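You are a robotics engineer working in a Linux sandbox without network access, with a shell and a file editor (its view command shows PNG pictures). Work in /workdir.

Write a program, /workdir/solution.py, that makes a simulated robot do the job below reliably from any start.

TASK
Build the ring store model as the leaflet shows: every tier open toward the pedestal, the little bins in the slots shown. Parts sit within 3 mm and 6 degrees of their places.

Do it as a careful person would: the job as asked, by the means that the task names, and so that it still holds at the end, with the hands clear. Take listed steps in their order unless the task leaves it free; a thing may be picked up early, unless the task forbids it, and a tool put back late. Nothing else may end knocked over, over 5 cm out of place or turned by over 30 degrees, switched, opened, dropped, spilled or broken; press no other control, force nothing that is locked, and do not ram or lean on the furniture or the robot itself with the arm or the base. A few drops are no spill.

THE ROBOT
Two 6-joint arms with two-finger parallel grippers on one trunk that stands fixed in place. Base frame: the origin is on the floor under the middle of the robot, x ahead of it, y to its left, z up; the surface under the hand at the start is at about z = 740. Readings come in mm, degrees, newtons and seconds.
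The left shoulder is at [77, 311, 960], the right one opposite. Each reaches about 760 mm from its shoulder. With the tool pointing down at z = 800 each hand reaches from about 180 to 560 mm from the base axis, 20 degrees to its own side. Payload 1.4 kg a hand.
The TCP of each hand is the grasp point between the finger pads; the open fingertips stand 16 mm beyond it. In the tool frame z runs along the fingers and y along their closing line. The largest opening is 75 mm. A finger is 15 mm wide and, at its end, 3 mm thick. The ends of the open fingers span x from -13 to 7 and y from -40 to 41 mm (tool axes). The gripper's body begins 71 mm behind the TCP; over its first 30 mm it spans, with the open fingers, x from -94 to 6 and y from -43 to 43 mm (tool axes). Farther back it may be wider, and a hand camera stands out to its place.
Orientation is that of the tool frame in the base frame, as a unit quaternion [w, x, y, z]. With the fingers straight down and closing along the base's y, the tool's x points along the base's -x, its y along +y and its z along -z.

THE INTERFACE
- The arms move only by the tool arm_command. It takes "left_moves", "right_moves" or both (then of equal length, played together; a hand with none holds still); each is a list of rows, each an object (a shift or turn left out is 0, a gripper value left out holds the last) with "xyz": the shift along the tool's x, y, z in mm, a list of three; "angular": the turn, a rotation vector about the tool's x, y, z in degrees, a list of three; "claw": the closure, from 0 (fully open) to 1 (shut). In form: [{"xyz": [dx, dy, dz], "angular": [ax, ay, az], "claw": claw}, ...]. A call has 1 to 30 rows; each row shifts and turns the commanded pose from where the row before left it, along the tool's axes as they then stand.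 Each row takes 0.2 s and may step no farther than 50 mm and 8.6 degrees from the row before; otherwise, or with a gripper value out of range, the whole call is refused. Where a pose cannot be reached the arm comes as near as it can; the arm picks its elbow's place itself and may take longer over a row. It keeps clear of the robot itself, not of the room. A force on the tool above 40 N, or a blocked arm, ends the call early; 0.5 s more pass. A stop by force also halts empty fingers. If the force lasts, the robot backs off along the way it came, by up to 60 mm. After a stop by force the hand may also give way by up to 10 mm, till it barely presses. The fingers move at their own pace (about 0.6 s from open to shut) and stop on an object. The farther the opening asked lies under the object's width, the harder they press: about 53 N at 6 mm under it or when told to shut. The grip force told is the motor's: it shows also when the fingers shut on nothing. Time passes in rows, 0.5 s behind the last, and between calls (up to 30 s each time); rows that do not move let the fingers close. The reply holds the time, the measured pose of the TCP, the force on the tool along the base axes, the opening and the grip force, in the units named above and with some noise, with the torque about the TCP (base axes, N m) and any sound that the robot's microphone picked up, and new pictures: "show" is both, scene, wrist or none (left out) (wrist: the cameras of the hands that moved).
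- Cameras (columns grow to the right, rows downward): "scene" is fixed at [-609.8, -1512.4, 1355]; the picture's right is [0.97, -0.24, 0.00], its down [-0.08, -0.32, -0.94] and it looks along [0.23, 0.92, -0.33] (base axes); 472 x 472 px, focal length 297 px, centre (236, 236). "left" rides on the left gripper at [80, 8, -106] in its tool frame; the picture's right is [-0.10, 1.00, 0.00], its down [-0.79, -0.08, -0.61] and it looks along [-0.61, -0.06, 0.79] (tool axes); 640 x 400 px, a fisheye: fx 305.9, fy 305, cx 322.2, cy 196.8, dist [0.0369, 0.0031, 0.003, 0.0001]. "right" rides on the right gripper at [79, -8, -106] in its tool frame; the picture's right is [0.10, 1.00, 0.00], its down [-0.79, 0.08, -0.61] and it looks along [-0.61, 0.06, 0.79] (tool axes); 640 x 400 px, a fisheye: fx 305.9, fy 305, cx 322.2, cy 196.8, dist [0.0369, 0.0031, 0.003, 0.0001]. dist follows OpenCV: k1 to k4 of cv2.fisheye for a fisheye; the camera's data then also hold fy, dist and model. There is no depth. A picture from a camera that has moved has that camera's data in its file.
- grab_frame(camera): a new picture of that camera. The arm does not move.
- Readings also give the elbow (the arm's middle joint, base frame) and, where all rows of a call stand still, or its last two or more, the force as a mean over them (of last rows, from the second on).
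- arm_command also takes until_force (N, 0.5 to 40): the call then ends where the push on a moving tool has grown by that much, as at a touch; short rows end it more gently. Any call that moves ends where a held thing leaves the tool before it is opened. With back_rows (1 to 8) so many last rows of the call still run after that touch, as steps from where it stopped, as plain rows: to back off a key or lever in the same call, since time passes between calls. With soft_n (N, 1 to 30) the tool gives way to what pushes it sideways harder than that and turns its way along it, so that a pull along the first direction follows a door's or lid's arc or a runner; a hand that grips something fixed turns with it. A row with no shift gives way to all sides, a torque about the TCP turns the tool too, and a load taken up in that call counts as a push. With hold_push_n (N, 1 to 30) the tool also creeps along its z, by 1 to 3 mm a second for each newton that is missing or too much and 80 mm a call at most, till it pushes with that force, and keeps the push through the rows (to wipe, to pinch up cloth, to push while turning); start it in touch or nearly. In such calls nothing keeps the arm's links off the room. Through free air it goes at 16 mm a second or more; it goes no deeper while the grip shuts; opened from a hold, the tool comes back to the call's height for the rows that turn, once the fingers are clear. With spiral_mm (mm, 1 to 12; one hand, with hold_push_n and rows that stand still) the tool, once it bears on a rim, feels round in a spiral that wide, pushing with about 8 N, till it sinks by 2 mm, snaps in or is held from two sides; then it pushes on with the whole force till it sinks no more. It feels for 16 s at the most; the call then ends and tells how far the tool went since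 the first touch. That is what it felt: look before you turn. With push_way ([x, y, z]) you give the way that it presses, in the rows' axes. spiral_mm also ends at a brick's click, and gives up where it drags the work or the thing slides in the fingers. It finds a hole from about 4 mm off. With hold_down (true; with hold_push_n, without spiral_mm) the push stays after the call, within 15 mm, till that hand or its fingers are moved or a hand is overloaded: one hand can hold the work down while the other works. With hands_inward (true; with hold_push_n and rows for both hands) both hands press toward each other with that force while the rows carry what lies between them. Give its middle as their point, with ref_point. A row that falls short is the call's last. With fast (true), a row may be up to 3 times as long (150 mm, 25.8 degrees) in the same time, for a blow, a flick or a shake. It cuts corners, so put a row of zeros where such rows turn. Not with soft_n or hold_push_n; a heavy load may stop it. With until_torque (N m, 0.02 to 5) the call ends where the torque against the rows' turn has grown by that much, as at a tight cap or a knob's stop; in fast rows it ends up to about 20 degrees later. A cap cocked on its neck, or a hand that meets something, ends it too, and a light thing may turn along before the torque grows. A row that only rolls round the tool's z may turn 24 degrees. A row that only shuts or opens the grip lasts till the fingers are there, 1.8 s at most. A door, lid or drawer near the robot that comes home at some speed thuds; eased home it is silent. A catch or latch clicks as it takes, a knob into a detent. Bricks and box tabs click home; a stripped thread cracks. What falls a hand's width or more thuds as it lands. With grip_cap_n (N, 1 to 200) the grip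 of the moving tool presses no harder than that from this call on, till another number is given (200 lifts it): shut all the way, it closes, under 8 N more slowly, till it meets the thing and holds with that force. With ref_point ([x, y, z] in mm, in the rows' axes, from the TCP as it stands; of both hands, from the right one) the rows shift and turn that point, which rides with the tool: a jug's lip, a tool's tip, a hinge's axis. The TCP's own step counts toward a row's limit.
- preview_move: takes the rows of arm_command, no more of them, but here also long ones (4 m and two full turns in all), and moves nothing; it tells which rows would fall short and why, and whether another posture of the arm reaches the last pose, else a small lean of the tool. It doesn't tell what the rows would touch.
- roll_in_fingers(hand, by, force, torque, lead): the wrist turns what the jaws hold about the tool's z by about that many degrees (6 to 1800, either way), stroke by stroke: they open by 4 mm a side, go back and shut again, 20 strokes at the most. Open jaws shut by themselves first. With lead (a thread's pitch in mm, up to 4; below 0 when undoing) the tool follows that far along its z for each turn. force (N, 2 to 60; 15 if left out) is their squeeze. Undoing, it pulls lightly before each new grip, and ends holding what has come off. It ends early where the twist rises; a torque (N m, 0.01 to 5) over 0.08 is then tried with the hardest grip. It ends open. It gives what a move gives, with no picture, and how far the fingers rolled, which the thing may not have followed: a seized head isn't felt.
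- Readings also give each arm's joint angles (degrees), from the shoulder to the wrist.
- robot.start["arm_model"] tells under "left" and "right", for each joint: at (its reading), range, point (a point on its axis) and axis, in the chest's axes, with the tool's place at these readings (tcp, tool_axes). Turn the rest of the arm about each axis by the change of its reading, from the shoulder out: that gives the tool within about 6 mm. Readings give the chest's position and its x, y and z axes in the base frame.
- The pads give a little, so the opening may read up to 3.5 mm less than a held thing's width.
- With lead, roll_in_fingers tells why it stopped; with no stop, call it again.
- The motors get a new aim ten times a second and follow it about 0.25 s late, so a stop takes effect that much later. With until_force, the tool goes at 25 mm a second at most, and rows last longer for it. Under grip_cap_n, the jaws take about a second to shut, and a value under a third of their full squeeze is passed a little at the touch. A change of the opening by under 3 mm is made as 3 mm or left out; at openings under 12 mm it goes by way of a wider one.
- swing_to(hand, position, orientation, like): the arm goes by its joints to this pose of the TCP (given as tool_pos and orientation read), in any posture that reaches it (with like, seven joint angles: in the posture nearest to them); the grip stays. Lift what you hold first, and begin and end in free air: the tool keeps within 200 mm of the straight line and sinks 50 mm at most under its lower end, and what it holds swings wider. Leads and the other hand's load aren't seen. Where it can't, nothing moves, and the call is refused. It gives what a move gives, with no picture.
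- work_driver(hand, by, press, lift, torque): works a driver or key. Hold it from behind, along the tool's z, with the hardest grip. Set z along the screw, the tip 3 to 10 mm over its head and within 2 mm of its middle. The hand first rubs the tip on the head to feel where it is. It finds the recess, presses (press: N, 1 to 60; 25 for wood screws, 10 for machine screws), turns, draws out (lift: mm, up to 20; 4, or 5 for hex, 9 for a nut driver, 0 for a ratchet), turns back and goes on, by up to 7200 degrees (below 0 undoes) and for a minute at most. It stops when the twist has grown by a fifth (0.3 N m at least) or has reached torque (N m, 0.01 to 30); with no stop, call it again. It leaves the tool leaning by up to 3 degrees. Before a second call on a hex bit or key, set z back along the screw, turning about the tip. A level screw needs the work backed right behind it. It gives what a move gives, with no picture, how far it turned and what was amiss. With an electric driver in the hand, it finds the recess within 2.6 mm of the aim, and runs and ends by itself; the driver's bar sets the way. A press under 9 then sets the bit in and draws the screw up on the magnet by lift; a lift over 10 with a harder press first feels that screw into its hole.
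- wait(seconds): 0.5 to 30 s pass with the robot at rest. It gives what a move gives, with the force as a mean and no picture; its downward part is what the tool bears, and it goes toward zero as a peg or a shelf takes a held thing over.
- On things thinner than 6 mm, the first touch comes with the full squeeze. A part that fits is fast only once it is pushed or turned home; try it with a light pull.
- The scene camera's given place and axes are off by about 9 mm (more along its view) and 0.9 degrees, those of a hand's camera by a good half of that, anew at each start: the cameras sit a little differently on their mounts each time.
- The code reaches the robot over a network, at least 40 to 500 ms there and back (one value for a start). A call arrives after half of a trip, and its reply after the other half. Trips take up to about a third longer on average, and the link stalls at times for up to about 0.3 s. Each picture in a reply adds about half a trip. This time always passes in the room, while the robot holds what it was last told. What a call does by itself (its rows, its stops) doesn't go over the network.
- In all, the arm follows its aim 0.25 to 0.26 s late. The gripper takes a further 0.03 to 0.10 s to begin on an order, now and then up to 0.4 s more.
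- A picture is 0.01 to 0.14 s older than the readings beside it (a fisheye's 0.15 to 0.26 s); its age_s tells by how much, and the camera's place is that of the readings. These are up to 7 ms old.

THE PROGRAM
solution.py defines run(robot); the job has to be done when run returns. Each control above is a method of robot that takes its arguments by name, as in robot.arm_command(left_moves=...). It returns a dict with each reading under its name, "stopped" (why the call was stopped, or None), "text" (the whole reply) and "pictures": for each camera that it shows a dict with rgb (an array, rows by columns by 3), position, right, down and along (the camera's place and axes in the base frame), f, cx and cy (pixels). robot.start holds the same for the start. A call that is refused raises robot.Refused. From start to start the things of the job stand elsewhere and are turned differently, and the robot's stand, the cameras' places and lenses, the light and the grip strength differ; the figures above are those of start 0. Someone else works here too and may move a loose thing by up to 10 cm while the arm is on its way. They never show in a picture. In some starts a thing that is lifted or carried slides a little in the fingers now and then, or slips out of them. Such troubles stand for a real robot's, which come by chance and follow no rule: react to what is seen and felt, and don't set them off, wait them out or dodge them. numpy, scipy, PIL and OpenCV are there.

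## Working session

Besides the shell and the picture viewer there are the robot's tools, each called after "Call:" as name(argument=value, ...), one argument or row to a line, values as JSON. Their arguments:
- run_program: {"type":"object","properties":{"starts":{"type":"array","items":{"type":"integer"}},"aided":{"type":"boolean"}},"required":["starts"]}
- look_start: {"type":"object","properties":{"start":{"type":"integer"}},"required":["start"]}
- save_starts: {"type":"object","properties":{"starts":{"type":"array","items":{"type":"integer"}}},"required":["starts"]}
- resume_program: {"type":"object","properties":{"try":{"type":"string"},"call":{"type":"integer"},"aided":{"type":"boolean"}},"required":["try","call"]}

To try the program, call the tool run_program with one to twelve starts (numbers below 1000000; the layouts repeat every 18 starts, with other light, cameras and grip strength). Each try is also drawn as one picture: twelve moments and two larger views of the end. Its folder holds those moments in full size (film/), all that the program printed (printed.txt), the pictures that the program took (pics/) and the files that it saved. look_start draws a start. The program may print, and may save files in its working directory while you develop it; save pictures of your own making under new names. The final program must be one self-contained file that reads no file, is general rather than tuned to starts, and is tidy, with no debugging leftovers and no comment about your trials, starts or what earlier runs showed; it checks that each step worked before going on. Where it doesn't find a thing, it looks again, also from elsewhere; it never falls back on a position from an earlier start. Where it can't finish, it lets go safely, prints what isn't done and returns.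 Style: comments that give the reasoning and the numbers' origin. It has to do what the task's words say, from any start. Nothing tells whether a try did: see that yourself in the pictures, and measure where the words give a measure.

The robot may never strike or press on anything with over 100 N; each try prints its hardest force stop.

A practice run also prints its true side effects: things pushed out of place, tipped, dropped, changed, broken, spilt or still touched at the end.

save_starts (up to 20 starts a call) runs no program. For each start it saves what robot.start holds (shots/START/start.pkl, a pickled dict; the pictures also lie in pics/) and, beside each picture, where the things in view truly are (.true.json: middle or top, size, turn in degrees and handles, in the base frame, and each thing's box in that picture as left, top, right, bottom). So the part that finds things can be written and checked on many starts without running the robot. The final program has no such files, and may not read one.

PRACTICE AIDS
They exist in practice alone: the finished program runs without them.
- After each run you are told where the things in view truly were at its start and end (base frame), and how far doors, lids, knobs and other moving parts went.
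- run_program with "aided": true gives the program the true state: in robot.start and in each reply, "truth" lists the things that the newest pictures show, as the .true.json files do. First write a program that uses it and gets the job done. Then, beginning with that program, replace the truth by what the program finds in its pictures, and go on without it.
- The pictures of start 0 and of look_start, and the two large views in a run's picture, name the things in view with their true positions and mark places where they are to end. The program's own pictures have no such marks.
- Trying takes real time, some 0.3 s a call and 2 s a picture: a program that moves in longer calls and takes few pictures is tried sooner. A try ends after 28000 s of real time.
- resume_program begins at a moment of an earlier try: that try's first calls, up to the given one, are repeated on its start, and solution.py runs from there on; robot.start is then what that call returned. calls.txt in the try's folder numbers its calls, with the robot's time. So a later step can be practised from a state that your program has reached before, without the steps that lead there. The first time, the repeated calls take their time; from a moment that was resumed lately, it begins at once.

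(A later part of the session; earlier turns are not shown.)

```bash
cd /workdir && cat src/55_plan.py
```

```text
# ---------------------------------------------------------------------------
# Planning: which arm takes a part, how, and by which way
# ---------------------------------------------------------------------------

HOVER = 60.0        # height from which the hand looks at a part before it comes down
LOW_HOVER = 32.0    # the least such height, at which the fingertips just clear the part
BIN_RISE = 58.0     # a bin has to come in over its tier's studs

# `hand` is the hand's pose in the part's frame. The fingers come down in the pose `pick` at the opening `entry`
# and meet the part at `width` on their way to `aim`: they either shut on it or spread against a bin's walls.
Grasp = namedtuple("Grasp", "hand pick entry width aim cost balls")


# Where a fallen part can be pinched: the closing axis, the width, and x, y and z of points in its upright frame.
PINCHES = {"tier": [(0, 58, [0], (-16, 0, 16), (6, 20, 33)), (1, 44, (-24.5, 24.5), [0], (10, 30)),
                    (2, 39, (-24.5, 24.5), [0], [19.5])],
           "bin": [(0, 36, [0], (-19, 0, 19), [24]), (0, 33, [0], (-17, 0, 17), [8]),
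                   (1, 55, (-10, 0, 10), [0], [24]), (1, 52, (-9, 0, 9), [0], [8])],
           "sign": [(0, 60, [0], [0], (5, 22, 38)), (1, 5, (-21, 21), [0], [38])],
           "pedestal": [(0, 31, [0], [0], [44])],
           "figure": [(0, 18, [0], [-11.9], [66.8]), (0, 18, [0], [23.7], [72]), (1, 48, [0], [4.2], [67]),
                      (0, 26, [0], [0], [16]), (1, 26, [0], [0], [16])]}
LEAN = {"tier": 24, "bin": 12, "sign": 14, "pedestal": 20, "figure": 8}      # about half of what would tip each over


def clear_of(shape, hand, opening):
    """Whether the open hand gets to a pose from straight above without touching the shape."""
    balls = hand_balls(opening)
    points = apply(hand, balls[:, :3]) + np.arange(0, 66, 5)[:, None, None] * UP
    return (shape.depth(points.reshape(-1, 3)).reshape(-1, len(balls)) > balls[:, 3] + balls[:, 4]).all()


@lru_cache(maxsize=None)
def grasps_of(kind):
    grasps = []

    def add(point, yaws, pad, width, play, cost, pitches=(-30, -20, -10, 0, 10, 20, 25, 30, 35, 40, 45, 50), skew=0):
        """`pad(pitch)` is the point of the finger pads, in tool x and z, that goes to `point`.

        With a skew the hand comes down askew, and the closing fingers turn the part into line.
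        """
        entry, aim = min(width + 2 * play, OPEN), 0 if play > 0 else width + 12
        for yaw, pitch, turn in product(yaws, pitches, {skew, -skew}):
            x, z = pad(pitch)
            hand, pick = (shift(*point) @ hand_down(yaw + a, pitch) @ shift(-x, 0, -z) for a in (0, turn))
            balls = hand_balls(entry, width).copy()
            if play < 0:    # what is inside the bin can touch nothing else
                balls[apply(hand, balls[:, :3])[:, 2] < 31, 3] = -50
            # Steep hands keep the camera clear of things and give it the better view.
            grasps.append(Grasp(hand, pick, entry, width, aim, cost + ((pitch - 10) / 45) ** 2, balls))

    def tip(ahead):
        return lambda pitch: (-1 + ahead(pitch) * np.cos(pitch * RAD), 16 - ahead(pitch) * np.sin(pitch * RAD))

    far = (40, 45, 50)
    if kind == "tier":
        add((0, 0, 36), (90, -90), lambda pitch: (-7, 0), 58, 8, 0)
        for side in (-1, 1):
            add((0, 16 * side, 33), (-90 * side,), lambda pitch: (-3, 6), 58, 8, 0.8, far)
            add((24.5 * side, 0, 30), (0, 180), lambda pitch: (-3, 6), 44, 8, 0.8)
    elif kind == "bin":
        # A finger flares to one side, so its tip stands off the middle to leave equal room at the rim.
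        add((0, 0, 14), (90, -90), tip(lambda pitch: 0.31 * pitch - 6), 16, -7.5, 0, range(-15, 46, 5))
        add((0, 0, 25), (90, -90), lambda pitch: (-3, 6), 37, 10, 1)
        add((0, 0, 25), (0, 180), lambda pitch: (-3, 6), 56, 9, 1)
        add((0, 0, 25), (90, -90), lambda pitch: (-3, 6), 37, 17, 2, far, skew=22)
    elif kind == "beam":
        for angle, x in ((-35, 18), (-35, 0), (-17.5, 0), (0, 0), (17.5, 0), (35, 0), (35, -18)):
            point = apply(shift(0, -164.7, 0) @ rot(2, angle), [x, 165.8 if angle % 35 else 164.7, 9])
            add(point, (angle, angle + 180), lambda pitch: (-1.5, 13), 9, 9, (abs(angle) + abs(x)) / 50)
            add(point + 4 * UP, (angle, angle + 180), lambda pitch: (-1.5, 13), 9, 22, 4, far, skew=30)
    elif kind == "sign":
        add((0, 0, 38), (90, -90), lambda pitch: (-3, 6), 60, 7.5, 0)
        add((0, 0, 36), (0, 180), lambda pitch: (-3, 6), 5, 10, 0.7)
        add((0, 0, 36), (0, 180), lambda pitch: (-3, 6), 5, 22, 2, far, skew=25)
    elif kind == "pedestal":
        add((0, 0, 46), range(0, 360, 15), lambda pitch: (-3, 6), 31, 10, 0)
    elif kind == "figure":
        add((0, -11.9, 66.8), (90, -90), lambda pitch: (-4, 4), 18, 10, 0)
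        add((0, 4.2, 67), (0, 180), lambda pitch: (-3, 6), 48, 8, 0.8)
        add((0, -11.9, 66.8), (90, -90), lambda pitch: (-4, 4), 18, 22, 2, far, skew=20)
    else:
        part, rest = RESTS[kind]
        for axis, width, *spots in PINCHES[part]:
            yaw = np.arctan2(rest[1, axis], rest[0, axis]) / RAD
            for x, y, z in apply(rest, list(product(*spots))) if abs(rest[2, axis]) < 0.2 else ():
                # 12 mm keep the fingertips off the table; the higher the point, the freer the hand.
                pinch = (x, y, max(z, 12)), (yaw + 90, yaw - 90), lambda pitch: (-1.5, 9), width
                cost = (SHAPES[kind].high[2] - z) / 50
                add(*pinch, 8 if part == "tier" else 10, cost, (-50, -45, -40, -35, -30, 0, 20, 35, 40, 45, 50, 55, 60))
                if width < 40 and part != "tier":
                    add(*pinch, 19, cost + 2, (30, 45), skew=25)
        grasps = [grasp for grasp in grasps if clear_of(SHAPES[kind], grasp.pick, grasp.entry)]
    return grasps


@lru_cache(maxsize=None)
def hand_balls(*openings):
    """Balls that fill the wrist and the hand at these openings: tool x, y, z, radius, and the room each needs."""
    balls = [(x, y, -70, 16, 7) for x in (-86, -58, -30, -3) for y in (-46, -16, 16, 46)]
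    balls += [(-44, 0, -110, 33, 7), (-44, 0, -140, 33, 7), (-44, 0, -170, 42, 7)]
    balls += [(85, y, -113, 22, 7) for y in (-8, 8)] + [(55, 0, -115, 14, 7), (25, 0, -115, 14, 7)]
    for z, count in ((14.3, 2), (5, 3), (-5, 4), (-17, 4), (-30, 4), (-44, 5)):
        near, far, thick = (np.interp(-z, -FINGER_CUTS[:, 0], FINGER_CUTS[:, k]) for k in (1, 2, 3))
        for x, radius in zip(np.linspace(near - thick / 2, far + thick / 3, count), np.linspace(1 / 2, 1 / 3, count) * thick):
            balls += [(x, side * (opening / 2 + radius), z, radius, 2) for side in (-1, 1) for opening in openings]
    return np.array(balls)


class Room:
    """Distances to the table and to the things on it, each taken as solid from its top down.

    A pose that is clear of them is also clear all the way up from there.
    """

    LEVELS = TABLE_Z + np.r_[0:60:3, 60:160:4, 160:290:16].astype(np.float32)

    def __init__(self, things, low=(100, -850), high=(950, 750), cell=4.0):
        self.low, self.cell = np.array(low, float), cell
        self.size = np.ceil((np.array(high) - low) / cell).astype(int)
        tops = np.full(self.size, TABLE_Z, np.float32)
        for thing in things:
            planes = thing.shape.planes @ inverse(thing.pose)
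            for corners, faces in zip(thing.shape.solids, thing.shape.faces):
                cells = self.cells(apply(thing.pose, corners))
                (i0, j0), (i1, j1) = cells.min(0), cells.max(0) + 1
                xy = self.low + cell * np.moveaxis(np.mgrid[i0:i1, j0:j1], 0, -1)
                up, free = planes[faces, 2], -xy @ planes[faces, :2].T - planes[faces, 3]
                z = (free + 0.5 * cell * np.sqrt(np.abs(1 - up * up))) / np.where(np.abs(up) < 1e-4, 1e-4, up)
                top, bottom = z[..., up > -1e-4].min(-1), z[..., up <= -1e-4].max(-1)
                tops[i0:i1, j0:j1] = np.maximum(tops[i0:i1, j0:j1], np.where(top > bottom, top, 0))
        self.across = np.zeros((*self.size, len(self.LEVELS)), np.float32)
        for k, level in enumerate(self.LEVELS[:-1]):
            self.across[..., k + 1] = cv2.distanceTransform(np.uint8(tops <= level + 0.5), cv2.DIST_L2, 5).clip(0, 999) * cell

    @classmethod
    def about(cls, things, pose):
        """A finer one for the reach of a hand round one place."""
        near = [thing for thing in things if gap(thing.pose, pose) < 300 + thing.shape.radius]
        return cls(near, pose[:2, 3] - 300, pose[:2, 3] + 300, 2.0)

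    def cells(self, points):
        return np.rint((points[..., :2] - self.low) / self.cell).astype(int).clip(0, self.size - 1)

    def distance(self, points):
        i, j = np.moveaxis(self.cells(points), -1, 0)
        above = (points[..., 2:].astype(np.float32) - self.LEVELS).clip(0)
        return np.sqrt((self.across[i, j] ** 2 + above ** 2).min(-1))


def body_distance(points):
    """Distance to the robot's own cross beam, shoulders and mast, at the size at which its controller avoids them."""
    x, y, z = np.moveaxis(points, -1, 0)
    beam = np.linalg.norm(np.stack([x - 165, np.abs(y) - 505, z - 868]).clip(0), axis=0)
    shoulders = np.hypot((np.hypot(x - 60, np.abs(y) - 300) - 65).clip(0), (z - 980).clip(0))
    return np.minimum(np.minimum(beam, shoulders), np.hypot(x, y) - 70)


def leeway(arm, q, balls, room):
    """For joint angles: the least room that any ball has, as a multiple of what it must have."""
    def placed(T):
        return (balls[..., :3] @ T[..., :3, :3].swapaxes(-1, -2)) + T[..., None, :3, 3]

    true = placed(arm.hand_at(q))
    body = np.minimum(body_distance(true), body_distance(placed(tool_pose(arm.side, q))))
    return np.minimum((room.distance(true) - balls[..., 3]) / balls[..., 4], (body - balls[..., 3]) / 5).min(-1)


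def rate(arm, hands, balls, rise, room):
    """Cost of each hand pose (by part pose and grasp): 0 is easy, infinite is impossible."""
    q = arm.joints_for(hands)
    slack = np.minimum(joint_room(q), joint_room(arm.joints_for(shift(0, 0, rise) @ hands)))
    costs = np.where(slack > 1, (1 - slack / 25).clip(0) ** 2, np.inf)
    i, j = np.nonzero(slack > 1)
    if room is not None and len(i):
        free = leeway(arm, q[i, j], balls[j], room)
        costs[i, j] += np.where(free > 1, 1.5 * (1 - (free - 1) / 3).clip(0) ** 2, np.inf)
    return costs


def polar(side, turn, radius, z, pitch, twist):
    """A hand pose about the shoulder's axis; a turn above 0 swings it toward the robot's middle."""
    return shift(60, 300 * side, z) @ rot(2, -side * turn) @ shift(radius, 0, 0) @ hand_down(-side * twist, pitch)


def route(arm, goal, balls, room):
    """Corners of a way to the goal's joint readings: straight up, across by the joints and straight down."""
    ups = [arm.column(arm.hand_at(q), 200, 25) for q in (arm.links, goal)]
    # Drawn in to this posture, the hand and what it holds pass over the finished model.
    drawn_in = arm.joints_for(polar(arm.side, 0, 330, 1010, 5, 0))[1:4]
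    # On the way the hand trails and cuts corners, so it needs more room than at rest.
    balls = np.c_[balls[:, :4], np.full(len(balls), 22)]

    @lru_cache(maxsize=None)
    def free(a, b):
        count = int(np.abs(np.subtract(a, b)).max() / 1.5) + 2
        return leeway(arm, np.linspace(a, b, count), balls, room).min()

    ways = []
    for i, j in product((0, 1, 2, 4, 6, 8), repeat=2):
        a, b = ups[0][i], ups[1][j]
        over_a, over_b = (np.r_[q[0], drawn_in, q[4:]] for q in (a, b))
        for corners in ([a, b], [a, over_a, b], [a, over_b, b], [a, over_a, over_b, b]):
            length = 25 * (i + j) + 5 * np.linalg.norm(np.diff(corners, axis=0), axis=1).sum() + 30 * len(corners)
            ways.append((length, i, j, list(map(tuple, corners))))
    best = 0.25, None
    for _, i, j, corners in sorted(ways):
        room_left = min(free(a, b) for a, b in zip(corners, corners[1:]))
        if room_left > best[0] + 0.05:
            best = room_left, [*ups[0][1:i + 1], *np.repeat(corners, 2, 0)[:-1], *ups[1][j::-1]]
        if room_left > 1:
            break
    if best[1] is None:
        raise Setback(f"no free way for the {arm.name} arm")
    return best[1]


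# A move leaves a thing at `goal` as this `kind`; `place` names a place on the model, or is None on the table.
Move = namedtuple("Move", "cost thing arm grasp goal kind place")


class Planner:
    """Chooses the next move. `things` is everything on the table, built or loose; `model` is what will stand."""

    def __init__(self, arms, things, model):
        self.arms, self.things, self.model = arms, things, model
        # The table's edges are not measured; it is there wherever the kit lay.
        corners = np.vstack([apply(t.pose, t.shape.corners)[:, :2] for t in things if t.kind != "leaflet"])
        self.table = ConvexHull(corners).equations

    def without(self, *some):
        return [thing for thing in self.things if thing not in some]

    def options(self, grasps, poses, room, picking=False, rise=LOW_HOVER):
        """Costs by pose, arm and grasp."""
        hands = np.array([grasp.pick if picking else grasp.hand for grasp in grasps])
        balls = np.array([grasp.balls for grasp in grasps])
        blocks = np.array_split(poses, 1 + len(poses) * len(grasps) // (1000 if room else 20000))      # to spare memory
        return np.vstack([np.stack([rate(arm, block[:, None] @ hands, balls, rise, room) for arm in self.arms], 1)
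                          for block in blocks])

    def picks(self, thing, among=None):
        """Costs of picking a thing up, by arm and grasp; grasps like one that has failed cost more."""
        room, grasps = Room.about(among or self.without(thing), thing.pose), grasps_of(thing.kind)
        costs = self.options(grasps, thing.pose[None], room, True)[0] + [grasp.cost for grasp in grasps]
        for arm, failed in thing.failed:
            turns = [np.linalg.norm(grasp.hand[:3, :3] - failed.hand[:3, :3]) for grasp in grasps]
            costs[self.arms.index(arm)] += 1.5 * (1 - np.array(turns) / 0.5).clip(0)
        return costs

    def building(self, loose, goals):
        """The best move toward having one of the loose things at one of the goals (poses by the place's name)."""
        kind, ends = loose[0].kind, []
        for place, goal in goals.items():
            poses = goal @ rot(2, np.arange(0, 360, max(SYMMETRY.get(kind, 360), 15)))
            rise = BIN_RISE if kind == "bin" else LOW_HOVER
            costs = self.options(grasps_of(kind), poses, Room.about(self.things, goal), rise=rise)
            ends.append((costs.min(0), poses[costs.argmin(0)], kind, place))
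        return self.best_move(loose, ends)

    def righting(self, thing):
        """The best move toward standing a fallen thing up.

        The hand can tip it by about a quarter turn at a time; set down with a lean, it falls the rest of the way.
        """
        room, grasps, ends = Room(self.without(thing) + self.model, cell=3.0), grasps_of(thing.kind), []
        lying = RESTS[thing.kind].pose
        for kind in KINDS[thing.part]:
            tilt, tip = tilt_of(RESTS[kind].pose), RESTS[kind].pose @ inverse(lying)
            if tilt > tilt_of(lying) - 45:
                continue
            spots = self.spots(kind, room, 50)
            for angle in np.linspace(0, LEAN[thing.part], 3):
                lean = from_vector(np.r_[0, 0, 0, angle * unit(np.cross(tip[:3, 2], UP))])
                lean = raised(lean, -apply(lean, SHAPES[kind].corners)[:, 2].min())
                hands, shape = [lean @ tip @ grasp.hand for grasp in grasps], SHAPES[kind].placed(lean)
                some = [g for g, hand in enumerate(hands)
                        if abs(hand[2, 1]) < 0.2 and tilt_of(hand) > 115 and clear_of(shape, hand, grasps[g].entry)]
                costs = np.full((len(spots), 2, len(grasps)), np.inf)
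                if some:
                    costs[..., some] = self.options([grasps[g] for g in some], spots @ lean @ tip, room)
                    costs += np.linalg.norm(spots[:, :2, 3] - thing.pose[:2, 3], axis=1)[:, None, None] / 600
                    ends.append((costs.min(0) + angle / 15 + tilt / 30, spots[costs.argmin(0)] @ lean, kind, None))
        return self.best_move([thing], ends)

    def best_move(self, loose, ends):
        """Each of the `ends` has, by arm and grasp, the costs and poses of setting a thing there; then kind and place."""
        picks, moves = {thing: self.picks(thing) for thing in loose}, []
        for thing, (costs, poses, kind, place) in product(loose, ends):
            a, g = np.unravel_index((picks[thing] + costs).argmin(), costs.shape)
            moves.append(Move(picks[thing][a, g] + costs[a, g], thing, self.arms[a], grasps_of(thing.kind)[g],
                              poses[a, g], kind, place))
        best = min(moves, key=lambda move: move.cost)
        if best.cost > 2.5:
            onward = np.min([end[0] for end in ends], 0)
            easiest = sorted(loose, key=lambda thing: picks[thing].min())[:3]
            best = min([best] + [self.relay(thing, picks[thing], onward) for thing in easiest], key=lambda move: move.cost)
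        if best.cost == np.inf:
            best = min([best] + [move for thing in loose for move in self.clearing(thing)], key=lambda move: move.cost)
        return best

    def clearing(self, thing):
        """Moves that take a loose neighbour out of the hand's way to the thing."""
        for other in self.without(thing):
            if other.loose and gap(other.pose, thing.pose) < 170 + other.shape.radius:
                if self.picks(thing, self.without(thing, other)).min() < np.inf:
                    yield self.relay(other, self.picks(other), 0, thing)

    def rescue(self):
        """A move for a loose thing that the growing model would put out of the hands' reach, if there is one."""
        fixed = [thing for thing in self.things if not thing.loose]
        for thing in self.without(*fixed):
            if gap(thing.pose, fixed[0].pose) < 350 and self.picks(thing, fixed + self.model).min() > 4:
                move = self.relay(thing, self.picks(thing), 0)
                if move.cost < np.inf:
                    return move
        return None

    def spots(self, kind, room, step=30):
        """Poses on the table with 25 mm of room all round."""
        shape, points = SHAPES[kind], grid((230, -640), (620, 600), step, TABLE_Z)
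        turns = rot(2, np.arange(0, SYMMETRY.get(kind, 360), 15))
        poses = (np.array([shift(*point) for point in points])[:, None] @ turns).reshape(-1, 4, 4)
        outline = apply(poses, shape.corners[ConvexHull(shape.corners[:, :2]).vertices])
        inner = apply(poses, shape.points[::len(shape.points) // 25])
        i, j = np.moveaxis(room.cells(np.concatenate([outline, inner], 1)), -1, 0)
        on_table = (outline[..., :2] @ self.table[:, :2].T + self.table[:, 2]).max((1, 2)) < 0
        return poses[on_table & (room.across[i, j, 1].min(1) > 25)]

    def relay(self, thing, picks, onward, shunned=None):
        """A move to a spot on the table from which the thing can be taken in a better way."""
        room, grasps = Room(self.without(thing) + self.model, cell=3.0), grasps_of(thing.kind)
        poses = self.spots(thing.kind, room, 30 if thing.kind == thing.part else 60)
        if shunned:
            poses = poses[np.linalg.norm(poses[:, :2, 3] - shunned.pose[:2, 3], axis=1) > 200 + thing.shape.radius]
        onward = onward + np.array([grasp.cost for grasp in grasps])
        extra = 1 + thing.moves / 2 + np.linalg.norm(poses[:, :2, 3] - thing.pose[:2, 3], axis=1) / 600
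        # Reach alone is quick to rate; only the best spots are then checked for room.
        for check in (None, room):
            costs = self.options(grasps, poses, check)
            # Where no spot serves at once, one that can be taken in many ways leads on to another.
            variety = 12 - 4 * np.isfinite(costs).mean((1, 2))
            total = (costs + picks).min((1, 2)) + np.minimum((costs + onward).min((1, 2)), variety) + extra
            best = np.argsort(total)[:120]
            poses, costs, total, extra = poses[best], costs[best], total[best], extra[best]
        a, g = np.unravel_index((costs[0] + picks).argmin(), picks.shape)
        return Move(total[0], thing, self.arms[a], grasps[g], poses[0], thing.kind, None)

    def refuge(self, arm):
        """A spot to set down what an arm holds; as the last choice, the one that it came from."""
        room = Room(self.without(arm.load) + self.model, cell=3.0)
        poses = self.spots(arm.load.kind, room)
        costs = rate(arm, poses[:, None] @ inverse(arm.held), arm.grasp.balls[None], LOW_HOVER, room)[:, 0]
        costs += np.linalg.norm(poses[:, :2, 3] - arm.hand[:2, 3], axis=1) / 600
        return poses[costs.argmin()] if np.isfinite(costs).any() else arm.origin

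    def views(self, point, count, distance=170):
        """Up to `count` empty arms and joint readings that show a point from different sides, beside the fingertips."""
        arms = [arm for arm in self.arms if not arm.load]
        yaws, pitches = np.array(list(product(range(0, 360, 20), (-15, 0, 15, 30, 45)))).T
        hands = np.array([shift(*point) @ hand_down(*angles) @ shift(-10, 0, -distance) for angles in zip(yaws, pitches)])
        balls = hand_balls(OPEN) + [0, 0, 0, 15, 0]
        room = Room(self.things)
        costs = np.array([rate(arm, hands[:, None], balls[None], 0, room)[:, 0] for arm in arms]) + np.abs(pitches) / 60
        for _ in range(count):
            a, i = np.unravel_index(costs.argmin(), costs.shape)
            if costs[a, i] < np.inf:
                yield arms[a], arms[a].joints_for(hands[i])
            costs += 3 * (1 - np.abs(wrap(yaws - yaws[i])) / 100).clip(0)
```

```bash
cd /workdir && cat src/40_arm.py; cat src/20_models.py
```

```text
# ---------------------------------------------------------------------------
# The arms
# ---------------------------------------------------------------------------

# Link lengths and joint ranges are those of robot.start["arm_model"]; its third joint is fixed.
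SIDES = {"left": 1, "right": -1}
UPPER_ARM, FOREARM, FOREARM_BEND = 264.0, np.hypot(245, 60), np.arctan2(60, 245) / RAD
JOINT_LOW = np.array([-148, -88, 2, -88, 2, -118.0])
JOINT_HIGH = np.array([173, 118, 175, 88, 178, 118.0])
WRIST_TO_TCP = np.array([44, 0, 166.3])
CAMERA_MOUNTS = {"left": from_vector([79.39, 8.05, -106.06, -28.47, -31.33, 91.73]),
                 "right": from_vector([79.48, -7.88, -107.52, -30.59, -27.7, 81.06])}
OPEN = 75.0
# Degrees by which friction keeps each joint behind its command (measured in free air).
FRICTION_LAG = np.array([0.3, 1.2, 0.75, 0.65, 0.57, 0.6])
RUN_IN = np.array([0.6, 1.2, 1.2, 1.2, 0.8, 0.8])       # degrees of travel after which a joint slides steadily
SHOULDER = np.eye(6)[1]
HAND_BODY = Shape([box(-102, 13, -63, 63, -95, -54)], spacing=50)


def arm_frames(side, q):
    """Poses of the elbow, the wrist and the tool at these joint angles (or at each of a stack)."""
    q = np.moveaxis(q, -1, 0)
    shoulder = shift(60, 300 * side, 960) @ rot(2, -side * q[0]) @ shift(20, 0, 0) @ rot(1, q[1])
    elbow = shoulder @ shift(0, 0, UPPER_ARM) @ rot(1, q[2] - 90)
    wrist = elbow @ shift(245, 0, 60) @ rot(1, q[3])
    flange = wrist @ shift(74, 0, 0) @ rot(2, side * (q[4] - 90)) @ rot(0, -side * q[5]) @ rot(1, 90)
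    return elbow, wrist, flange @ shift(*WRIST_TO_TCP)


def tool_pose(side, q):
    return arm_frames(side, q)[2]


def joint_angles(side, T):
    """Joint angles (elbow up) for one tool pose or a stack of them; NaN out of reach."""
    R = T[..., :3, :3]
    x, y, z = np.moveaxis(T[..., :3, 3] - R @ WRIST_TO_TCP - [60, 300 * side, 960], -1, 0)
    turn = np.arctan2(y, x)
    c, s = np.cos(turn), np.sin(turn)

    def in_arm_plane(v):
        return c * v[..., 0] + s * v[..., 1], c * v[..., 1] - s * v[..., 0], v[..., 2]

    (zx, zy, zz), (_, yy, _), (_, xy, _) = (in_arm_plane(R[..., :, k]) for k in (2, 1, 0))
    dip, swing, roll = np.arctan2(-zz, zx), np.arcsin(np.clip(zy, -1, 1)), np.arctan2(xy, yy)
    out, up = np.hypot(x, y) - 20 - 74 * np.cos(dip), z + 74 * np.sin(dip)
    span = np.hypot(out, up)
    with np.errstate(invalid="ignore"):
        elbow = np.arccos((UPPER_ARM ** 2 + FOREARM ** 2 - span ** 2) / (2 * UPPER_ARM * FOREARM))
        rise = np.arccos((UPPER_ARM ** 2 + span ** 2 - FOREARM ** 2) / (2 * UPPER_ARM * span))
    q1, q2 = 90 - (np.arctan2(up, out) + rise) / RAD, 180 - elbow / RAD + FOREARM_BEND
    return np.stack([-side * turn / RAD, q1, q2, dip / RAD - q1 - q2 + 90, 90 + side * swing / RAD,
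                     -side * roll / RAD], -1)


def joint_room(q):
    """Degrees left to the nearest joint limit; the stretched elbow counts as one, 20 degrees early."""
    room = np.minimum(q - JOINT_LOW, JOINT_HIGH - q).min(-1)
    return np.nan_to_num(np.minimum(room, q[..., 2] - FOREARM_BEND - 20), nan=-99)


def hand_down(yaw, pitch=0.0, roll=0.0):
    """Fingers down, the camera on the side opposite to yaw; a pitch swings the camera down."""
    return rot(2, yaw) @ rot(1, -pitch) @ rot(0, roll) @ rot(1, 180)


class Setback(Exception):
    """A step went wrong in a way that another try may mend."""


class Failed(Exception):
    """The job cannot be finished."""


class Arm:
    """One arm, with a model of where its hand truly is.

    `errors` holds the joints' zero offsets (6), the share of a joint's lag behind
    its command that the link lags again (6), the camera's mount (6) and the
    shoulder's seat (6). `eye` is the camera's pose as seen from the fingers.
    """

    def __init__(self, robot, name):
        self.robot, self.name, self.side = robot, name, SIDES[name]
        self.errors = np.zeros(24)
        self.eye = CAMERA_MOUNTS[name]
        self.sag = np.zeros(6)      # the part of each joint's lag that is the same both ways
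        self.doubt = 4.0            # the variance of that, relative to a single reading's
        self.way = np.ones(6)       # the direction in which each joint ended the last run-in
        self.load = self.grasp = self.held = None       # the thing in the fingers, and its pose in the hand's frame
        self.origin = None          # where on the table that thing came from
        self.read(robot.start)
        self.aim = self.q.copy()

    def read(self, reply):
        # Joint angles come in tenths of a degree; the tool's place, in tenths of a mm, refines them.
        q = np.delete(np.array(reply[self.name + "_joint angles"], float), 2)
        place = tool_pose(self.side, q)[:3, 3]
        J = np.array([tool_pose(self.side, q + 0.01 * e)[:3, 3] - place for e in np.eye(6)]).T / 0.01
        miss = reply[self.name + "_tool_pos"] - place
        self.q = q + J.T @ np.linalg.solve(J @ J.T + 4 * np.eye(3), miss)
        self.width = reply[self.name + "_gripper_width"]
        self.force = np.array(reply[self.name + "_contact_force"])
        self.reply = reply

    def seat(self, errors):
        middle = shift(60, 300 * self.side, 920)
        return middle @ from_vector(errors[18:]) @ inverse(middle)

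    def camera_pose(self, q, lag, errors):
        tool = tool_pose(self.side, q + errors[:6] + errors[6:12] * lag)
        return self.seat(errors) @ tool @ CAMERA_MOUNTS[self.name] @ from_vector(errors[12:18])

    def hand_at(self, q):
        return self.camera_pose(q, 0, self.errors) @ inverse(self.eye)

    @property
    def links(self):
        """The joint readings that would put the links where they are if no joint lagged."""
        return self.q + self.errors[6:12] * (self.aim - self.q)

    @property
    def hand(self):
        return self.hand_at(self.links)

    def joints_for(self, hand):
        """Readings at which the hand truly has this pose (or each of a stack)."""
        mount = CAMERA_MOUNTS[self.name] @ from_vector(self.errors[12:18])
        tool = inverse(self.seat(self.errors)) @ hand @ self.eye @ inverse(mount)
        return joint_angles(self.side, tool) - self.errors[:6]

    def command(self, aims, opening=None, look=False, **options):
        """Sends the arm through these joint aims, a row each; `look` takes a picture at the end."""
        rows, last = [], tool_pose(self.side, self.aim)
        for aim in aims:
            pose = tool_pose(self.side, aim)
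            step = to_vector(inverse(last) @ pose)
            rows.append({"xyz": step[:3].tolist(), "angular": step[3:].tolist()})
            last = pose
        if opening is not None:
            rows[0]["claw"] = float(np.clip(1 - opening / OPEN, 0, 1))
        # A picture is up to 0.26 s old, so the arm first stands still for two rows.
        rows += [{"xyz": [0, 0, 0]}] * 2 * look
        for i in range(0, len(rows), 30):
            if look and i + 30 >= len(rows):
                options["show"] = "wrist"
            self.read(self.robot.arm_command(**{self.name + "_moves": rows[i:i + 30]}, **options))
            if self.reply["stopped"] or "out of reach" in self.reply["text"]:
                why = self.reply["stopped"] or "a pose was out of reach"
                self.swing(self.q)
                raise Setback(f"the {self.name} arm fell short: {why}")
        self.aim = np.array(aims[-1])
        return Picture(self) if look else None

    def swing(self, q):
        """Rows count from the commanded pose, which is not known at the start or after a stop; a swing sets it."""
        T = tool_pose(self.side, q)
        x, y, z, w = Rotation.from_matrix(T[:3, :3]).as_quat()
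        self.aim = q.copy()
        self.read(self.robot.swing_to(hand=self.name, position=T[:3, 3].tolist(), orientation=[w, x, y, z],
                                      like=np.insert(self.q, 2, 0).tolist()))

    def grip(self, opening, **options):
        return self.command([self.aim], opening, **options)

    def lead(self, way):
        """How far ahead of each link its joint must be commanded to keep it moving this way."""
        return (self.sag + way * FRICTION_LAG) * (1 - self.errors[6:12])

    def leading(self, path, pace):
        """Aims along a path of joint readings at `pace` mm a row, each joint's command leading by its lag."""
        aims, q, aim = [], self.links, self.aim
        for goal in path:
            step = np.abs(goal - q)
            reach = np.linalg.norm(tool_pose(self.side, goal)[:3, 3] - tool_pose(self.side, q)[:3, 3])
            count = int(np.ceil(max(reach / pace, step.sum() / (0.25 * pace + 1), step.max() / (0.12 * pace + 1), 1)))
            lead = np.where(step > 0.03, self.lead(np.sign(goal - q)), aim - q)
            aims += [q + (goal - q) * (k + 1) / count + lead for k in range(count)]
            q, aim = goal, aims[-1]
        return aims

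    def follow(self, path, pace=40.0, **options):
        self.doubt += np.abs(path[-1] - self.q).max() / 8       # the sag changes with the posture
        return self.command(self.split(self.leading(path, pace)), **options)

    def split(self, aims):
        """Adds aims wherever a row would pass the limits of 50 mm and 8.6 degrees."""
        out, last = [], self.aim
        for aim in aims:
            step = to_vector(inverse(tool_pose(self.side, last)) @ tool_pose(self.side, aim))
            count = int(max(np.linalg.norm(step[:3]) / 46, np.linalg.norm(step[3:]) / 8)) + 1
            out += [last + (aim - last) * (k + 1) / count for k in range(count)]
            last = aim
        return out

    def sunk(self, q, depth):
        """Joint readings at which the shoulder alone has taken the hand down by so many mm."""
        return q + SHOULDER * depth / (self.hand_at(q) - self.hand_at(q + SHOULDER))[2, 3]

    def column(self, hand, rise, step):
        """Joint readings from a hand pose straight up; where the arm's reach ends, the shoulder alone goes on."""
        heights, step = np.linspace(0, rise, int(np.ceil(abs(rise) / step)) + 1, retstep=True)
        path = self.joints_for(np.array([raised(hand, height) for height in heights]))
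        if joint_room(path[0]) < -8:
            raise Setback(f"the {self.name} arm does not reach there")
        straight = np.logical_and.accumulate(joint_room(path) > 0).sum()
        for i in range(max(straight, 1), len(path)):
            path[i] = self.sunk(path[i - 1], -step)
        return path

    def lift(self, rise, **options):
        return self.follow(self.column(self.hand, rise, 8)[1:], 8, **options)

    def run_in(self, goal, rise):
        """Comes down to a pose from `rise` mm above it.

        Friction makes a joint's resting place depend on the side it came from, so every
        joint is first taken back far enough to arrive the way it will go on further down.
        """
        path = self.column(goal, rise, 4)[::-1]
        travel = path[-1] - path[0]
        onward = np.nan_to_num(self.joints_for(raised(goal, -30)) - path[-1])
        self.way = np.where(np.abs(onward) > 0.25, np.sign(onward), self.way)
        self.way[1] = 1     # the shoulder always arrives sinking, so that going back lifts the hand
        back = self.way * np.maximum(RUN_IN - self.way * travel, 0)
        path -= back * np.linspace(1, -0.5, len(path)).clip(0)[:, None]
        aims = self.leading([path[0]], 15.0)[:-1] + [path[0] + self.lead(-self.way)] * 2
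        aims += list(path + self.lead(self.way))
        self.command(self.split(aims + aims[-1:] * 4))      # the joints creep on for about a second
        # They also stick and slip, so that one reading of their lag counts only in part.
        gain = self.doubt / (self.doubt + 1)
        self.sag += gain * (self.aim - self.q - self.sag - self.way * FRICTION_LAG)
        self.doubt = gain + 0.12

    def line_up(self, goal, rise, within, points=np.zeros((1, 3))):
        """Runs in to a pose in free air until the readings put these points of the hand within so many mm sideways."""
        for attempt in range(10):
            self.run_in(goal, 14 if attempt else rise)
            high = self.hand[2, 3] - goal[2, 3]
            misses = apply(self.hand_at(self.sunk(self.links, high)), points) - apply(goal, points)
            if np.linalg.norm(misses[:, :2], axis=1).max() < within * (1 + attempt / 10) and abs(high) < 4:
                return

    def go_on(self, step, rows, **options):
        """Moves the joints on from a run-in. They keep their lead, so those that stand still are not jolted."""
        return self.command(self.split([self.aim + step * (k + 1) / rows for k in range(rows)]), **options)

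    def lower(self, depth, **options):
        """Goes straight down from a run-in, as nearly as the shoulder can without turning back."""
        step = self.joints_for(raised(self.hand, -depth)) - self.links
        step[1] = max(step[1], 0)
        step *= depth / (self.hand - self.hand_at(self.links + step))[2, 3]
        return self.go_on(step, int(depth / 5) + 1, **options)

    def sink(self, depth, **options):
        """Goes down from a run-in by the shoulder alone: along an arc, but one that friction cannot alter."""
        return self.go_on(self.sunk(self.links, depth) - self.links, int(depth / 3) + 1, **options)


# ---------------------------------------------------------------------------
# The kit. All sizes were measured from close-up pictures of the parts.
# Each part's origin is the middle of its underside; +y is its back.
# ---------------------------------------------------------------------------

TABLE_Z, PLATE_Z = 740.0, 754.0     # the tops of the table and of the base plate, where the base has its origin
RING = shift(0, -72, 0)         # centre of the ring, where the pedestal stands
TOWER_ANGLES = (35, 0, -35)     # left, middle and right tower as seen from the pedestal
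TOWER_RADIUS = 147.1
TIER_HEIGHT = 39.0
STUDS = [(x, y) for x in (-24.5, 24.5) for y in (-17.6, 17.6)]
BIN_IN_TIER = shift(0, -9.7, 2.5)    # as in the leaflet's view from above: flush with the rails' front
SIGN_PLACE = shift(91.65, -75.3, 0)
STICKER = (-127.5, -61.1, -100.2, -33.8)    # the BIN PLAN: left, right, bottom, top
STICKER_COLUMNS, STICKER_ROWS = (-113.5, -94.3, -75.1), (-89.0, -72.8, -56.5)
UP = np.array([0.0, 0.0, 1.0])


def tower_place(tower, level):
    return RING @ rot(2, TOWER_ANGLES[tower]) @ shift(0, TOWER_RADIUS, level * TIER_HEIGHT)


Place = namedtuple("Place", "name kind pose")


def leaflet_steps(bin_plan):
    """The leaflet's steps in their order; each is a list of places on the base for one kind of part."""
    towers, steps = ("left", "middle", "right"), []
    for level in range(3):
        for kind, wanted, within in (("tier", [True] * 3, np.eye(4)), ("bin", bin_plan[level], BIN_IN_TIER)):
            steps.append([Place(f"{kind} {level + 1} of the {towers[t]} tower", kind, tower_place(t, level) @ within)
                          for t in range(3) if wanted[t]])
    rest = {"beam": RING @ shift(0, 164.7, 3 * TIER_HEIGHT), "sign": SIGN_PLACE, "pedestal": RING,
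            "figure": raised(RING, 48.4)}
    return steps + [[Place(kind, kind, pose)] for kind, pose in rest.items()]


def loop(kind, corners, trim=0.0):
    """Printed lines round a polygon on a face that looks up."""
    pairs = zip(np.roll(corners, 1, axis=0), corners)
    return [(kind, a + trim * (b - a), b + trim * (a - b), UP) for a, b in pairs]


def base_shape():
    solids = [box(-140, 140, -110, 110, TABLE_Z - PLATE_Z, 0), apply(RING, cylinder(3, 0, 8, sides=12))]
    solids += [apply(SIGN_PLACE, cylinder(2, 0, 4.5, x, sides=12)) for x in (-20, 20)]
    prints = loop(YELLOW, apply(RING, ring(25.2, 0, sides=48)))
    for tower in range(3):
        T = tower_place(tower, 0)
        solids += [apply(T, cylinder(2, 0, 4.5, x, y, 12)) for x, y in STUDS]
        footprint = [[-33.1, -39.7, 0], [33.1, -39.7, 0], [33.1, 26.5, 0], [-33.1, 26.5, 0]]
        prints += loop(YELLOW, apply(T, footprint), 0.05)
    x0, x1, y0, y1 = STICKER
    prints += loop(STEP, np.array([[x0, y0, 0.4], [x1, y0, 0.4], [x1, y1, 0.4], [x0, y1, 0.4]]))
    return Shape(solids, prints, 3.0)


def tier_shape():
    top = TIER_HEIGHT
    solids = [box(-20, 20, 18.2, 22.1, 15.8, 23.6), box(-20, 20, 18.1, 22.1, 0, 2.5)]
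    for x, y in STUDS:
        solids.append(box(x - 4.5, x + 4.5, y - 4.5, y + 4.5, 0, top))
        solids.append(np.vstack([cylinder(2.05, top, top + 3.5, x, y, 10), ring(1.1, top + 5.1, x, y, 10)]))
    for side in (-1, 1):
        brace = [[24.5 + i * 1.2, y, z + k * 2.6] for i in (-1, 1) for k in (-1, 1)
                 for y, z in ((-13.1, 7.8), (13.1, 33.5))]
        for solid in (box(20.2, 28.8, -13.1, 13.1, top - 4.8, top), box(20.3, 28.7, -13.1, 13.1, 0, 4.2),
                      np.array(brace), box(7.2, 20, -33.9, 18.1, 0, 2.5)):
            solids.append(solid * [side, 1, 1])
    return Shape(solids, spacing=1.8)


def bin_shape():
    def rounded(a, b, z):
        return [[i * x, k * y, z] for i in (-1, 1) for k in (-1, 1) for x, y in ((a, b - 2.3), (a - 2.3, b))]
    mouth = np.array([[-15.9, -25.3, 30.2], [15.9, -25.3, 30.2], [15.9, 25.3, 30.2], [-15.9, 25.3, 30.2]])
    return Shape([np.array(rounded(14.7, 24.2, 0) + rounded(18, 27.3, 28.3)),
                  np.array(rounded(18.6, 28, 28.3) + rounded(18.6, 28, 30.2))], loop(STEP, mouth, 0.06), 1.5, blue=True)


def beam_shape():
    """Three straight pieces over the towers' backs, and two that join them."""
    def end(angle, x):
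        return apply(shift(0, -164.7, 0) @ rot(2, angle), [[x, r, z] for r in (160.2, 169.2) for z in (0, 18)])
    ends = [end(angle, x) for angle in TOWER_ANGLES for x in (-29.1, 29.1)]
    return Shape([np.vstack(pair) for pair in zip(ends, ends[1:])], spacing=2.5)


def sign_shape():
    stripe = [(STEP, [-29.8, side * 2.6, z], [29.8, side * 2.6, z], np.array([0.0, side, 0.0]))
              for side in (-1, 1) for z in (9.6, 17.9)]
    return Shape([box(-30.1, 30.1, -9.1, 9.1, 0, 4.8), box(-30.1, 30.1, -2.6, 2.6, 4.8, 47.9)], stripe, 1.5)


def pedestal_shape():
    steps = ((20, 0, 2.5), (10.8, 2.5, 44.4), (15.6, 44.4, 48.4))
    return Shape([cylinder(*step, sides=24) for step in steps] + [cylinder(2.9, 48.4, 55, sides=12)])


def figure_shape():
    """The little model arm; it reaches out along +y."""
    def roller(radius, half_width, at):
        return cylinder(radius, -half_width, half_width, *at)[:, [2, 0, 1]]

    def link(half_width, half_depth, a, b):
        across = half_depth * unit(b - a)[::-1] * [-1, 1]
        return np.array([[x, *(e + k * across)] for x in (-half_width, half_width) for e in (a, b) for k in (-1, 1)])

    shoulder, elbow, wrist = np.array([[1.5, 26.6], [-12.2, 67.1], [24, 75.2]])
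    return Shape([cylinder(15.2, 0, 6.3), cylinder(12.8, 6.3, 20.9), roller(8.9, 8, shoulder),
                  link(6.6, 5.7, shoulder, elbow), roller(7.9, 9, elbow), link(6.8, 3.2, elbow, wrist),
                  roller(5.4, 9, wrist), box(-7.5, 7.5, 19.2, 28.9, 60.4, 75)])


def leaflet_shape():
    """An A3 sheet that leans back by 30 degrees, away from the robot; its grid and dark panel show well."""
    lean = rot(1, 30) @ rot(2, -90) @ rot(0, 90)
    lines = loop(STEP, np.array([[109, 13, 0], [198, 13, 0], [198, 82, 0], [109, 82, 0]]))
    lines += [(STEP, [x, 9, 0], [x, 274, 0], UP) for x in (-101, 0, 101)]
    lines += [(STEP, [-200, y, 0], [200, y, 0], UP) for y in (98, 186)]
    prints = [(kind, apply(lean, a), apply(lean, b), lean[:3, 2]) for kind, a, b, _ in lines]
    return Shape([apply(lean, box(-212, 212, 0, 301, -1, 0))], prints, 6.0)


SHAPES = {"leaflet": leaflet_shape(), "base": base_shape(), "tier": tier_shape(), "bin": bin_shape(), "beam": beam_shape(),
          "sign": sign_shape(), "pedestal": pedestal_shape(), "figure": figure_shape()}
SYMMETRY = {"bin": 180, "sign": 180, "pedestal": 1}       # turns that make no difference

# A part that falls may come to rest on another side; lying so, it counts as a kind of its own.
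DOWN = {"on its left": (-1, 0, 0), "on its right": (1, 0, 0), "on its front": (0, -1, 0), "on its back": (0, 1, 0),
        "upside down": (0, 0, 1)}
FALLS = {"tier": list(DOWN), "bin": ["on its left", "on its back", "upside down"], "sign": ["on its left", "on its back"],
         "pedestal": ["on its back"], "figure": list(DOWN)[:4]}
Rest = namedtuple("Rest", "part pose")       # which part a kind is, and that part's pose in the kind's frame


def resting(shape, down):
    """The pose of a shape that lies on whichever face about this way down leaves its middle lowest."""
    faces = ConvexHull(shape.corners).equations
    faces = faces[faces[:, :3] @ down > 0.9]
    normal = faces[np.argmax(faces @ np.r_[shape.centre, 1]), :3]
    axis = np.cross(normal, -UP) + [1e-6, 0, 0]
    T = from_vector(np.r_[0, 0, 0, unit(axis) * np.arccos(-normal[2]) / RAD])
    lying = shape.placed(T)
    return shift(*-lying.centre[:2], -lying.low[2]) @ T


RESTS = {kind: Rest(kind, np.eye(4)) for kind in SHAPES}
RESTS.update({f"{part} {side}": Rest(part, resting(SHAPES[part], DOWN[side])) for part in FALLS for side in FALLS[part]})
SHAPES = {kind: SHAPES[rest.part].placed(rest.pose) for kind, rest in RESTS.items()}
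KINDS = {part: [kind for kind, rest in RESTS.items() if rest.part == part] for part, _ in RESTS.values()}

# A finger in the tool frame, in cuts from its tip up: z, camera-side x, far x, thickness.
FINGER_CUTS = np.array([[16, 5, -7.2, 3.4], [-5, 5.7, -23.7, 6.3], [-30, 8.6, -39, 12.9], [-58, 11, -70, 22.6]])


@lru_cache(maxsize=64)
def finger_shape(opening):
    cuts = [np.array([[near, 0, z], [near - 1, thick, z], [far, 0, z], [far, thick / 2, z]])
            for z, near, far, thick in FINGER_CUTS]
    return Shape([(np.vstack(pair) + [0, opening / 2, 0]) * [1, side, 1]
                  for side in (-1, 1) for pair in zip(cuts, cuts[1:])], spacing=1.5)
```

```bash
cd /workdir && cat dev/hooks.py dev/stub.py dev/sum.sh dev/stat.py dev/desc.py; ls runs | tail -12
```

```text
# dev wrapper: logging, overlays, state saving
exec(open('/workdir/dev/dev.py').read())
LOG=open('log.txt','w'); IMS=[]; CALLS=[0]; T0=time.time()
def log(*a): print(*a,file=LOG,flush=True)
class Counting:
    def __init__(s,r): s.r=r; s.start=r.start; s.Refused=r.Refused
    def __getattr__(s,n):
        f=getattr(s.r,n)
        def g(**k):
            CALLS[0]+=1; r=f(**k); x=[l for l in r['text'].split('\n') if not l.startswith(('left_','right_','chest','t:','left j','right j','stops so far','head pan'))]
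            if x: log('    call',CALLS[0],x)
            return r
        return g
def gname(arm,g):
    H=g.hand; return f"{arm.name[0].upper()}w{g.width}y{wrap(yaw_of(H@rot(1,180))):.0f}p{np.arcsin(-H[2,0])/RAD:.0f}{'' if np.allclose(H,g.pick) else 'S'}"
def wrapm(cls,name,after=None,before=None):
    f=getattr(cls,name)
    def g(s,*a,**k):
        b=before(s,*a,**k) if before else None
        r=f(s,*a,**k)
        if after: after(s,r,b,*a,**k)
        return r
    setattr(cls,name,g)
def state(b):
    return dict(call=CALLS[0],steps=b.steps and [[tuple(p) for p in s] for s in b.steps],things=[(t.kind,t.pose,t.place,[]) for t in b.things],table=b.planner.table,
        arms=[{k:getattr(a,k) for k in('errors','eye','sag','way','aim')} for a in b.arms])
def restore(b,S):
    CALLS[0]=S['call']; b.steps=[[Place(*p) for p in s] for s in S['steps']]
    for k,T,p,f in S['things']: t=Thing(k,T); t.place,t.failed=p,f; b.things.append(t)
    b.base=b.things[0]; b.planner=Planner(b.arms,b.things,[Thing(p.kind,b.base.pose@p.pose) for s in b.steps for p in s]); b.planner.table=S['table']
    for a,d in zip(b.arms,S['arms']): a.__dict__.update(d)
NM=[0]
def flush():
    if IMS: os.makedirs('m',exist_ok=True); mosaic(IMS[-16:],4,f'm/{NM[0]:03d}.jpg'); IMS.clear()
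def pre_carry(b,m):
    flush(); NM[0]=CALLS[0]; os.makedirs('st',exist_ok=True); pickle.dump(state(b),open(f'st/{CALLS[0]}.pkl','wb'))
    log(f"== call {CALLS[0]} real {time.time()-T0:.0f} {m.thing.kind} {to_vector(m.thing.pose)[[0,1,5]].round()} {gname(m.arm,m.grasp)} cost {m.cost:.1f} -> {m.place or to_vector(m.goal)[[0,1,5]].round()} {m.kind[len(m.thing.part):]}")
wrapm(Builder,'carry',before=pre_carry)
def shot(p,groups,text,crop='1.7'): IMS.append(label(draw(p,groups,crop,380),f'{CALLS[0]} {text}'))
REC=[]
def rec(b,p,tag,**k): REC.append(dict(tag=tag,call=p.call,given=p.given,h=p.arm.name,pose=p.pose,eye=p.arm.eye,w=p.arm.width,things=[(t.kind,t.pose,t.place) for t in b.things],**k))
_pi=Picture.__init__
def pinit(p,arm): _pi(p,arm); p.call=CALLS[0]; p.given=[round(float(x),1) for x in arm.reply['pictures'][arm.name]['position']]; p.width=arm.width
Picture.__init__=pinit
_sight=Builder.sight
def sight(b,p,t,off):
    old=t.pose; rec(b,p,'sight',i=b.things.index(t),off=off)
    try: return _sight(b,p,t,off)
    finally:
        m=match(p,t.kind,t.pose,b.items(t)); log(f'  sight {m:.2f} moved',to_vector(inverse(old)@t.pose)[[0,1,2,5]].round(1)); shot(p,[([t.item],b.items(t))],f'sight {m:.2f}','1.7' if m>.25 else '4')
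Builder.sight=sight
LAST={}
def post_load(b,r,old,p,others): LAST['load']=(match(p,p.arm.load.kind,p.hand@p.arm.held,others),to_vector(p.arm.held@inverse(old))); rec(b,p,'load',i=b.things.index(p.arm.load),old=old,held=p.arm.held); r or shot(p,[([(p.arm.load.shape,p.hand@p.arm.held)],[])],f"load {LAST['load'][0]:.2f}",'2.5')
wrapm(Builder,'sight_load',post_load,lambda b,p,o:p.arm.held)
_track=track
def track(*a,**k): LAST['fit']=_track(*a,**k); return LAST['fit']
def post_site(b,site,_,p,goal,others,*x):
    built=[(t.shape,site@t.pose) for t in b.things if t.place or t is b.base]; score=Edges(p,built,others).match('grey'); a=p.arm; rec(b,p,'site',goal=goal,site=site); LAST['site']=site,score
    if a.load:
        rel=to_vector(inverse(site@goal)@others[0][1]).round(1); log(f"  {CALLS[0]} rel {rel} site {to_vector(inverse(goal)@site@goal)[:3].round(1)} {score:.2f} load {LAST['load'][0]:.2f} {LAST['load'][1][[0,2,4]].round(1)} f {a.force.round()}")
        shot(p,[(others,built),(built,others)],f'{rel[:3]}')
wrapm(Builder,'sight_site',post_site)
wrapm(Offset,'__init__',lambda o,r,_,k,g,T:LAST.__setitem__('off',((o.aside,o.highest,o.turn),to_vector(inverse(g)@T))))
def post_sits(b,r,_,p,t,goal,site):
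    log('  sits',r,np.array(LAST['off'][0]).round(1),LAST['off'][1][[0,1,2,5]].round(1),f"site {LAST['site'][1]:.2f}"); shot(p,[([t.item],[(Shape([box(-900,900,-900,900,-900,900)],spacing=900),t.pose)])],f'done {r}','2.2')
wrapm(Builder,'sits',post_sits)
_print=print
def print(*a,**k):
    _print(*a,**k)
    if 'file' not in k: _print('!!',*a,file=LOG,flush=True)
wrapm(Arm,'grip',lambda a,r,_,o,**k:log('  grip',o,a.width,a.reply[a.name+'_finger_force']))
_cand=candidates
def candidates(kind,count,pictures,known,area):
    t=time.time(); r=_cand(kind,count,pictures,known,area)
    if SEEK[0] and r: x=max(r,key=lambda t:t.match); log(f'   cand {kind} {to_vector(x.pose)[[0,1,2,5]].round()} {x.match:.2f} n{len(x.sightings)} {time.time()-t:.0f}s')
    return r
SEEK=[0]
def post_seek(b,t,_,part,near=None):
    SEEK[0]=0; log(f' seek {part} {CALLS[0]} ->',t and (t.kind,to_vector(t.pose)[[0,1,2,5]].round(),round(t.match,2)))
    for s in t.sightings if t else (): shot(s.picture,[([(t.shape,s.pose)],b.items(t))],f'seek {s.match:.2f}','2.5')
wrapm(Builder,'seek',post_seek,lambda b,*a,**k:SEEK.__setitem__(0,1))
def dev_run(robot,resume=None,then=None):
    b=Builder(Counting(robot))
    try:
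        if resume: restore(b,pickle.load(open(resume,'rb')))
        else:
            b.survey(); log('survey',round(time.time()-T0),[(t.kind,round(t.match,2)) for t in b.things])
        (then or Builder.build)(b)
    except Exception as e:
        import traceback; log(traceback.format_exc()); print('EXC',repr(e))
    pickle.dump(REC,open('rec.pkl','wb')); flush(); print('calls',CALLS[0],'real',round(time.time()-T0),'missing',[p.name for s in b.steps for p in b.missing(s)][:3])
TRACE=[]
_cmd=Arm.command
def command(a,aims,opening=None,look=False,**k):
    e=dict(call=CALLS[0]+1,h=a.name,q0=a.q.copy(),aim0=a.aim.copy(),aims=np.array(aims),lag=a.sag.copy(),way=a.way.copy(),share=a.errors[6:12].copy(),load=a.load and a.load.kind,by=sys._getframe(1).f_code.co_name); TRACE.append(e)
    try: return _cmd(a,aims,opening,look,**k)
    finally: e.update(q=a.q.copy(),f=a.force.copy(),w=a.width)
Arm.command=command
_dev_run=dev_run
def dev_run(*a,**k):
    _dev_run(*a,**k); pickle.dump(TRACE,open('trace.pkl','wb'))
exec(open('/workdir/dev/hooks.py').read())
def run(robot): dev_run(robot)
#!/bin/bash
# compact view of a run's log: $1 dir, $2 from call
awk -v c=${2:-0} -v e=${3:-99999} '/^== call/{on=($3>=c&&$3<=e)} on && !/head pan/' /workdir/runs/$1/log.txt | sed 's/  */ /g; s/\[ /[/g; s/ \]/]/g' | cut -c1-170
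import sys,re,glob,pickle
for d in sorted(sum([glob.glob(f'/workdir/runs/{a}*') for a in sys.argv[1:]],[])):
    L=open(d+'/log.txt').read().split('== call ')[1:]; out=[]
    try: T=pickle.load(open(d+'/trace.pkl','rb'))
    except Exception: continue
    starts=[int(b.split()[0]) for b in L]+[10**6]
    for b,a,e in zip(L,starts,starts[1:]):
        h=b.split('\n')[0]; m=re.match(r'\d+ real \d+ (.*?) \[.*\] (\S+) cost (\S+) -> (.*)',h)
        n=len(re.findall(r'\n  sight',b)); rel=len(re.findall(r' rel ',b))
        down=sum(1 for t,u in zip(T[1:],T) if a<t['call']<=e and t['by']=='go_on' and t['load'] and u['by']!='go_on')
        g=re.sub(r'y-?\d+','',m[2]); s=re.findall(r'Setback: (.*)\.',b)
        out.append(f"{a}:{m[1][:2]}{'>' if m[4].startswith('[') else ''}{g}"+(f'/p{n//2}' if n>3 else '')+(f'/d{down}' if down>1 else '')+(f'/r{rel}' if rel>2*down+3 else '')+('!' if s else ''))
    print(d.split('/')[-1],' '.join(out))
import sys,re,glob
import numpy as np
np.set_printoptions(suppress=True,precision=1,linewidth=170,floatmode='fixed')
kind=sys.argv[1]
for d in sorted(sum([glob.glob(f'/workdir/runs/{a}*') for a in sys.argv[2:]],[])):
    for b in open(d+'/log.txt').read().split('== call ')[1:]:
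        h=b.split('\n')[0]
        if h.split()[3]!=kind or '-> [' in h: continue
        R=[np.array(list(map(float,x.split()))) for x in re.findall(r' rel \[(.*?)\]',b)]
        s=re.findall(r'sits (\w+) \[.*?\] \[(.*?)\]',b)
        print(d[-9:],h.split()[0],re.search(r'[LR]w\S+',h)[0],' | '.join(' '.join(f'{v:.1f}' for v in r[:3]) for r in R[1:8]),'=>',[(a[0],' '.join(c.split())) for a,c in s])
031_start3
031_start8
032_start14
032_start15
032_start16
032_start25
033_start18
033_start32
034_start18
034_start19
034_start20
034_start22
```

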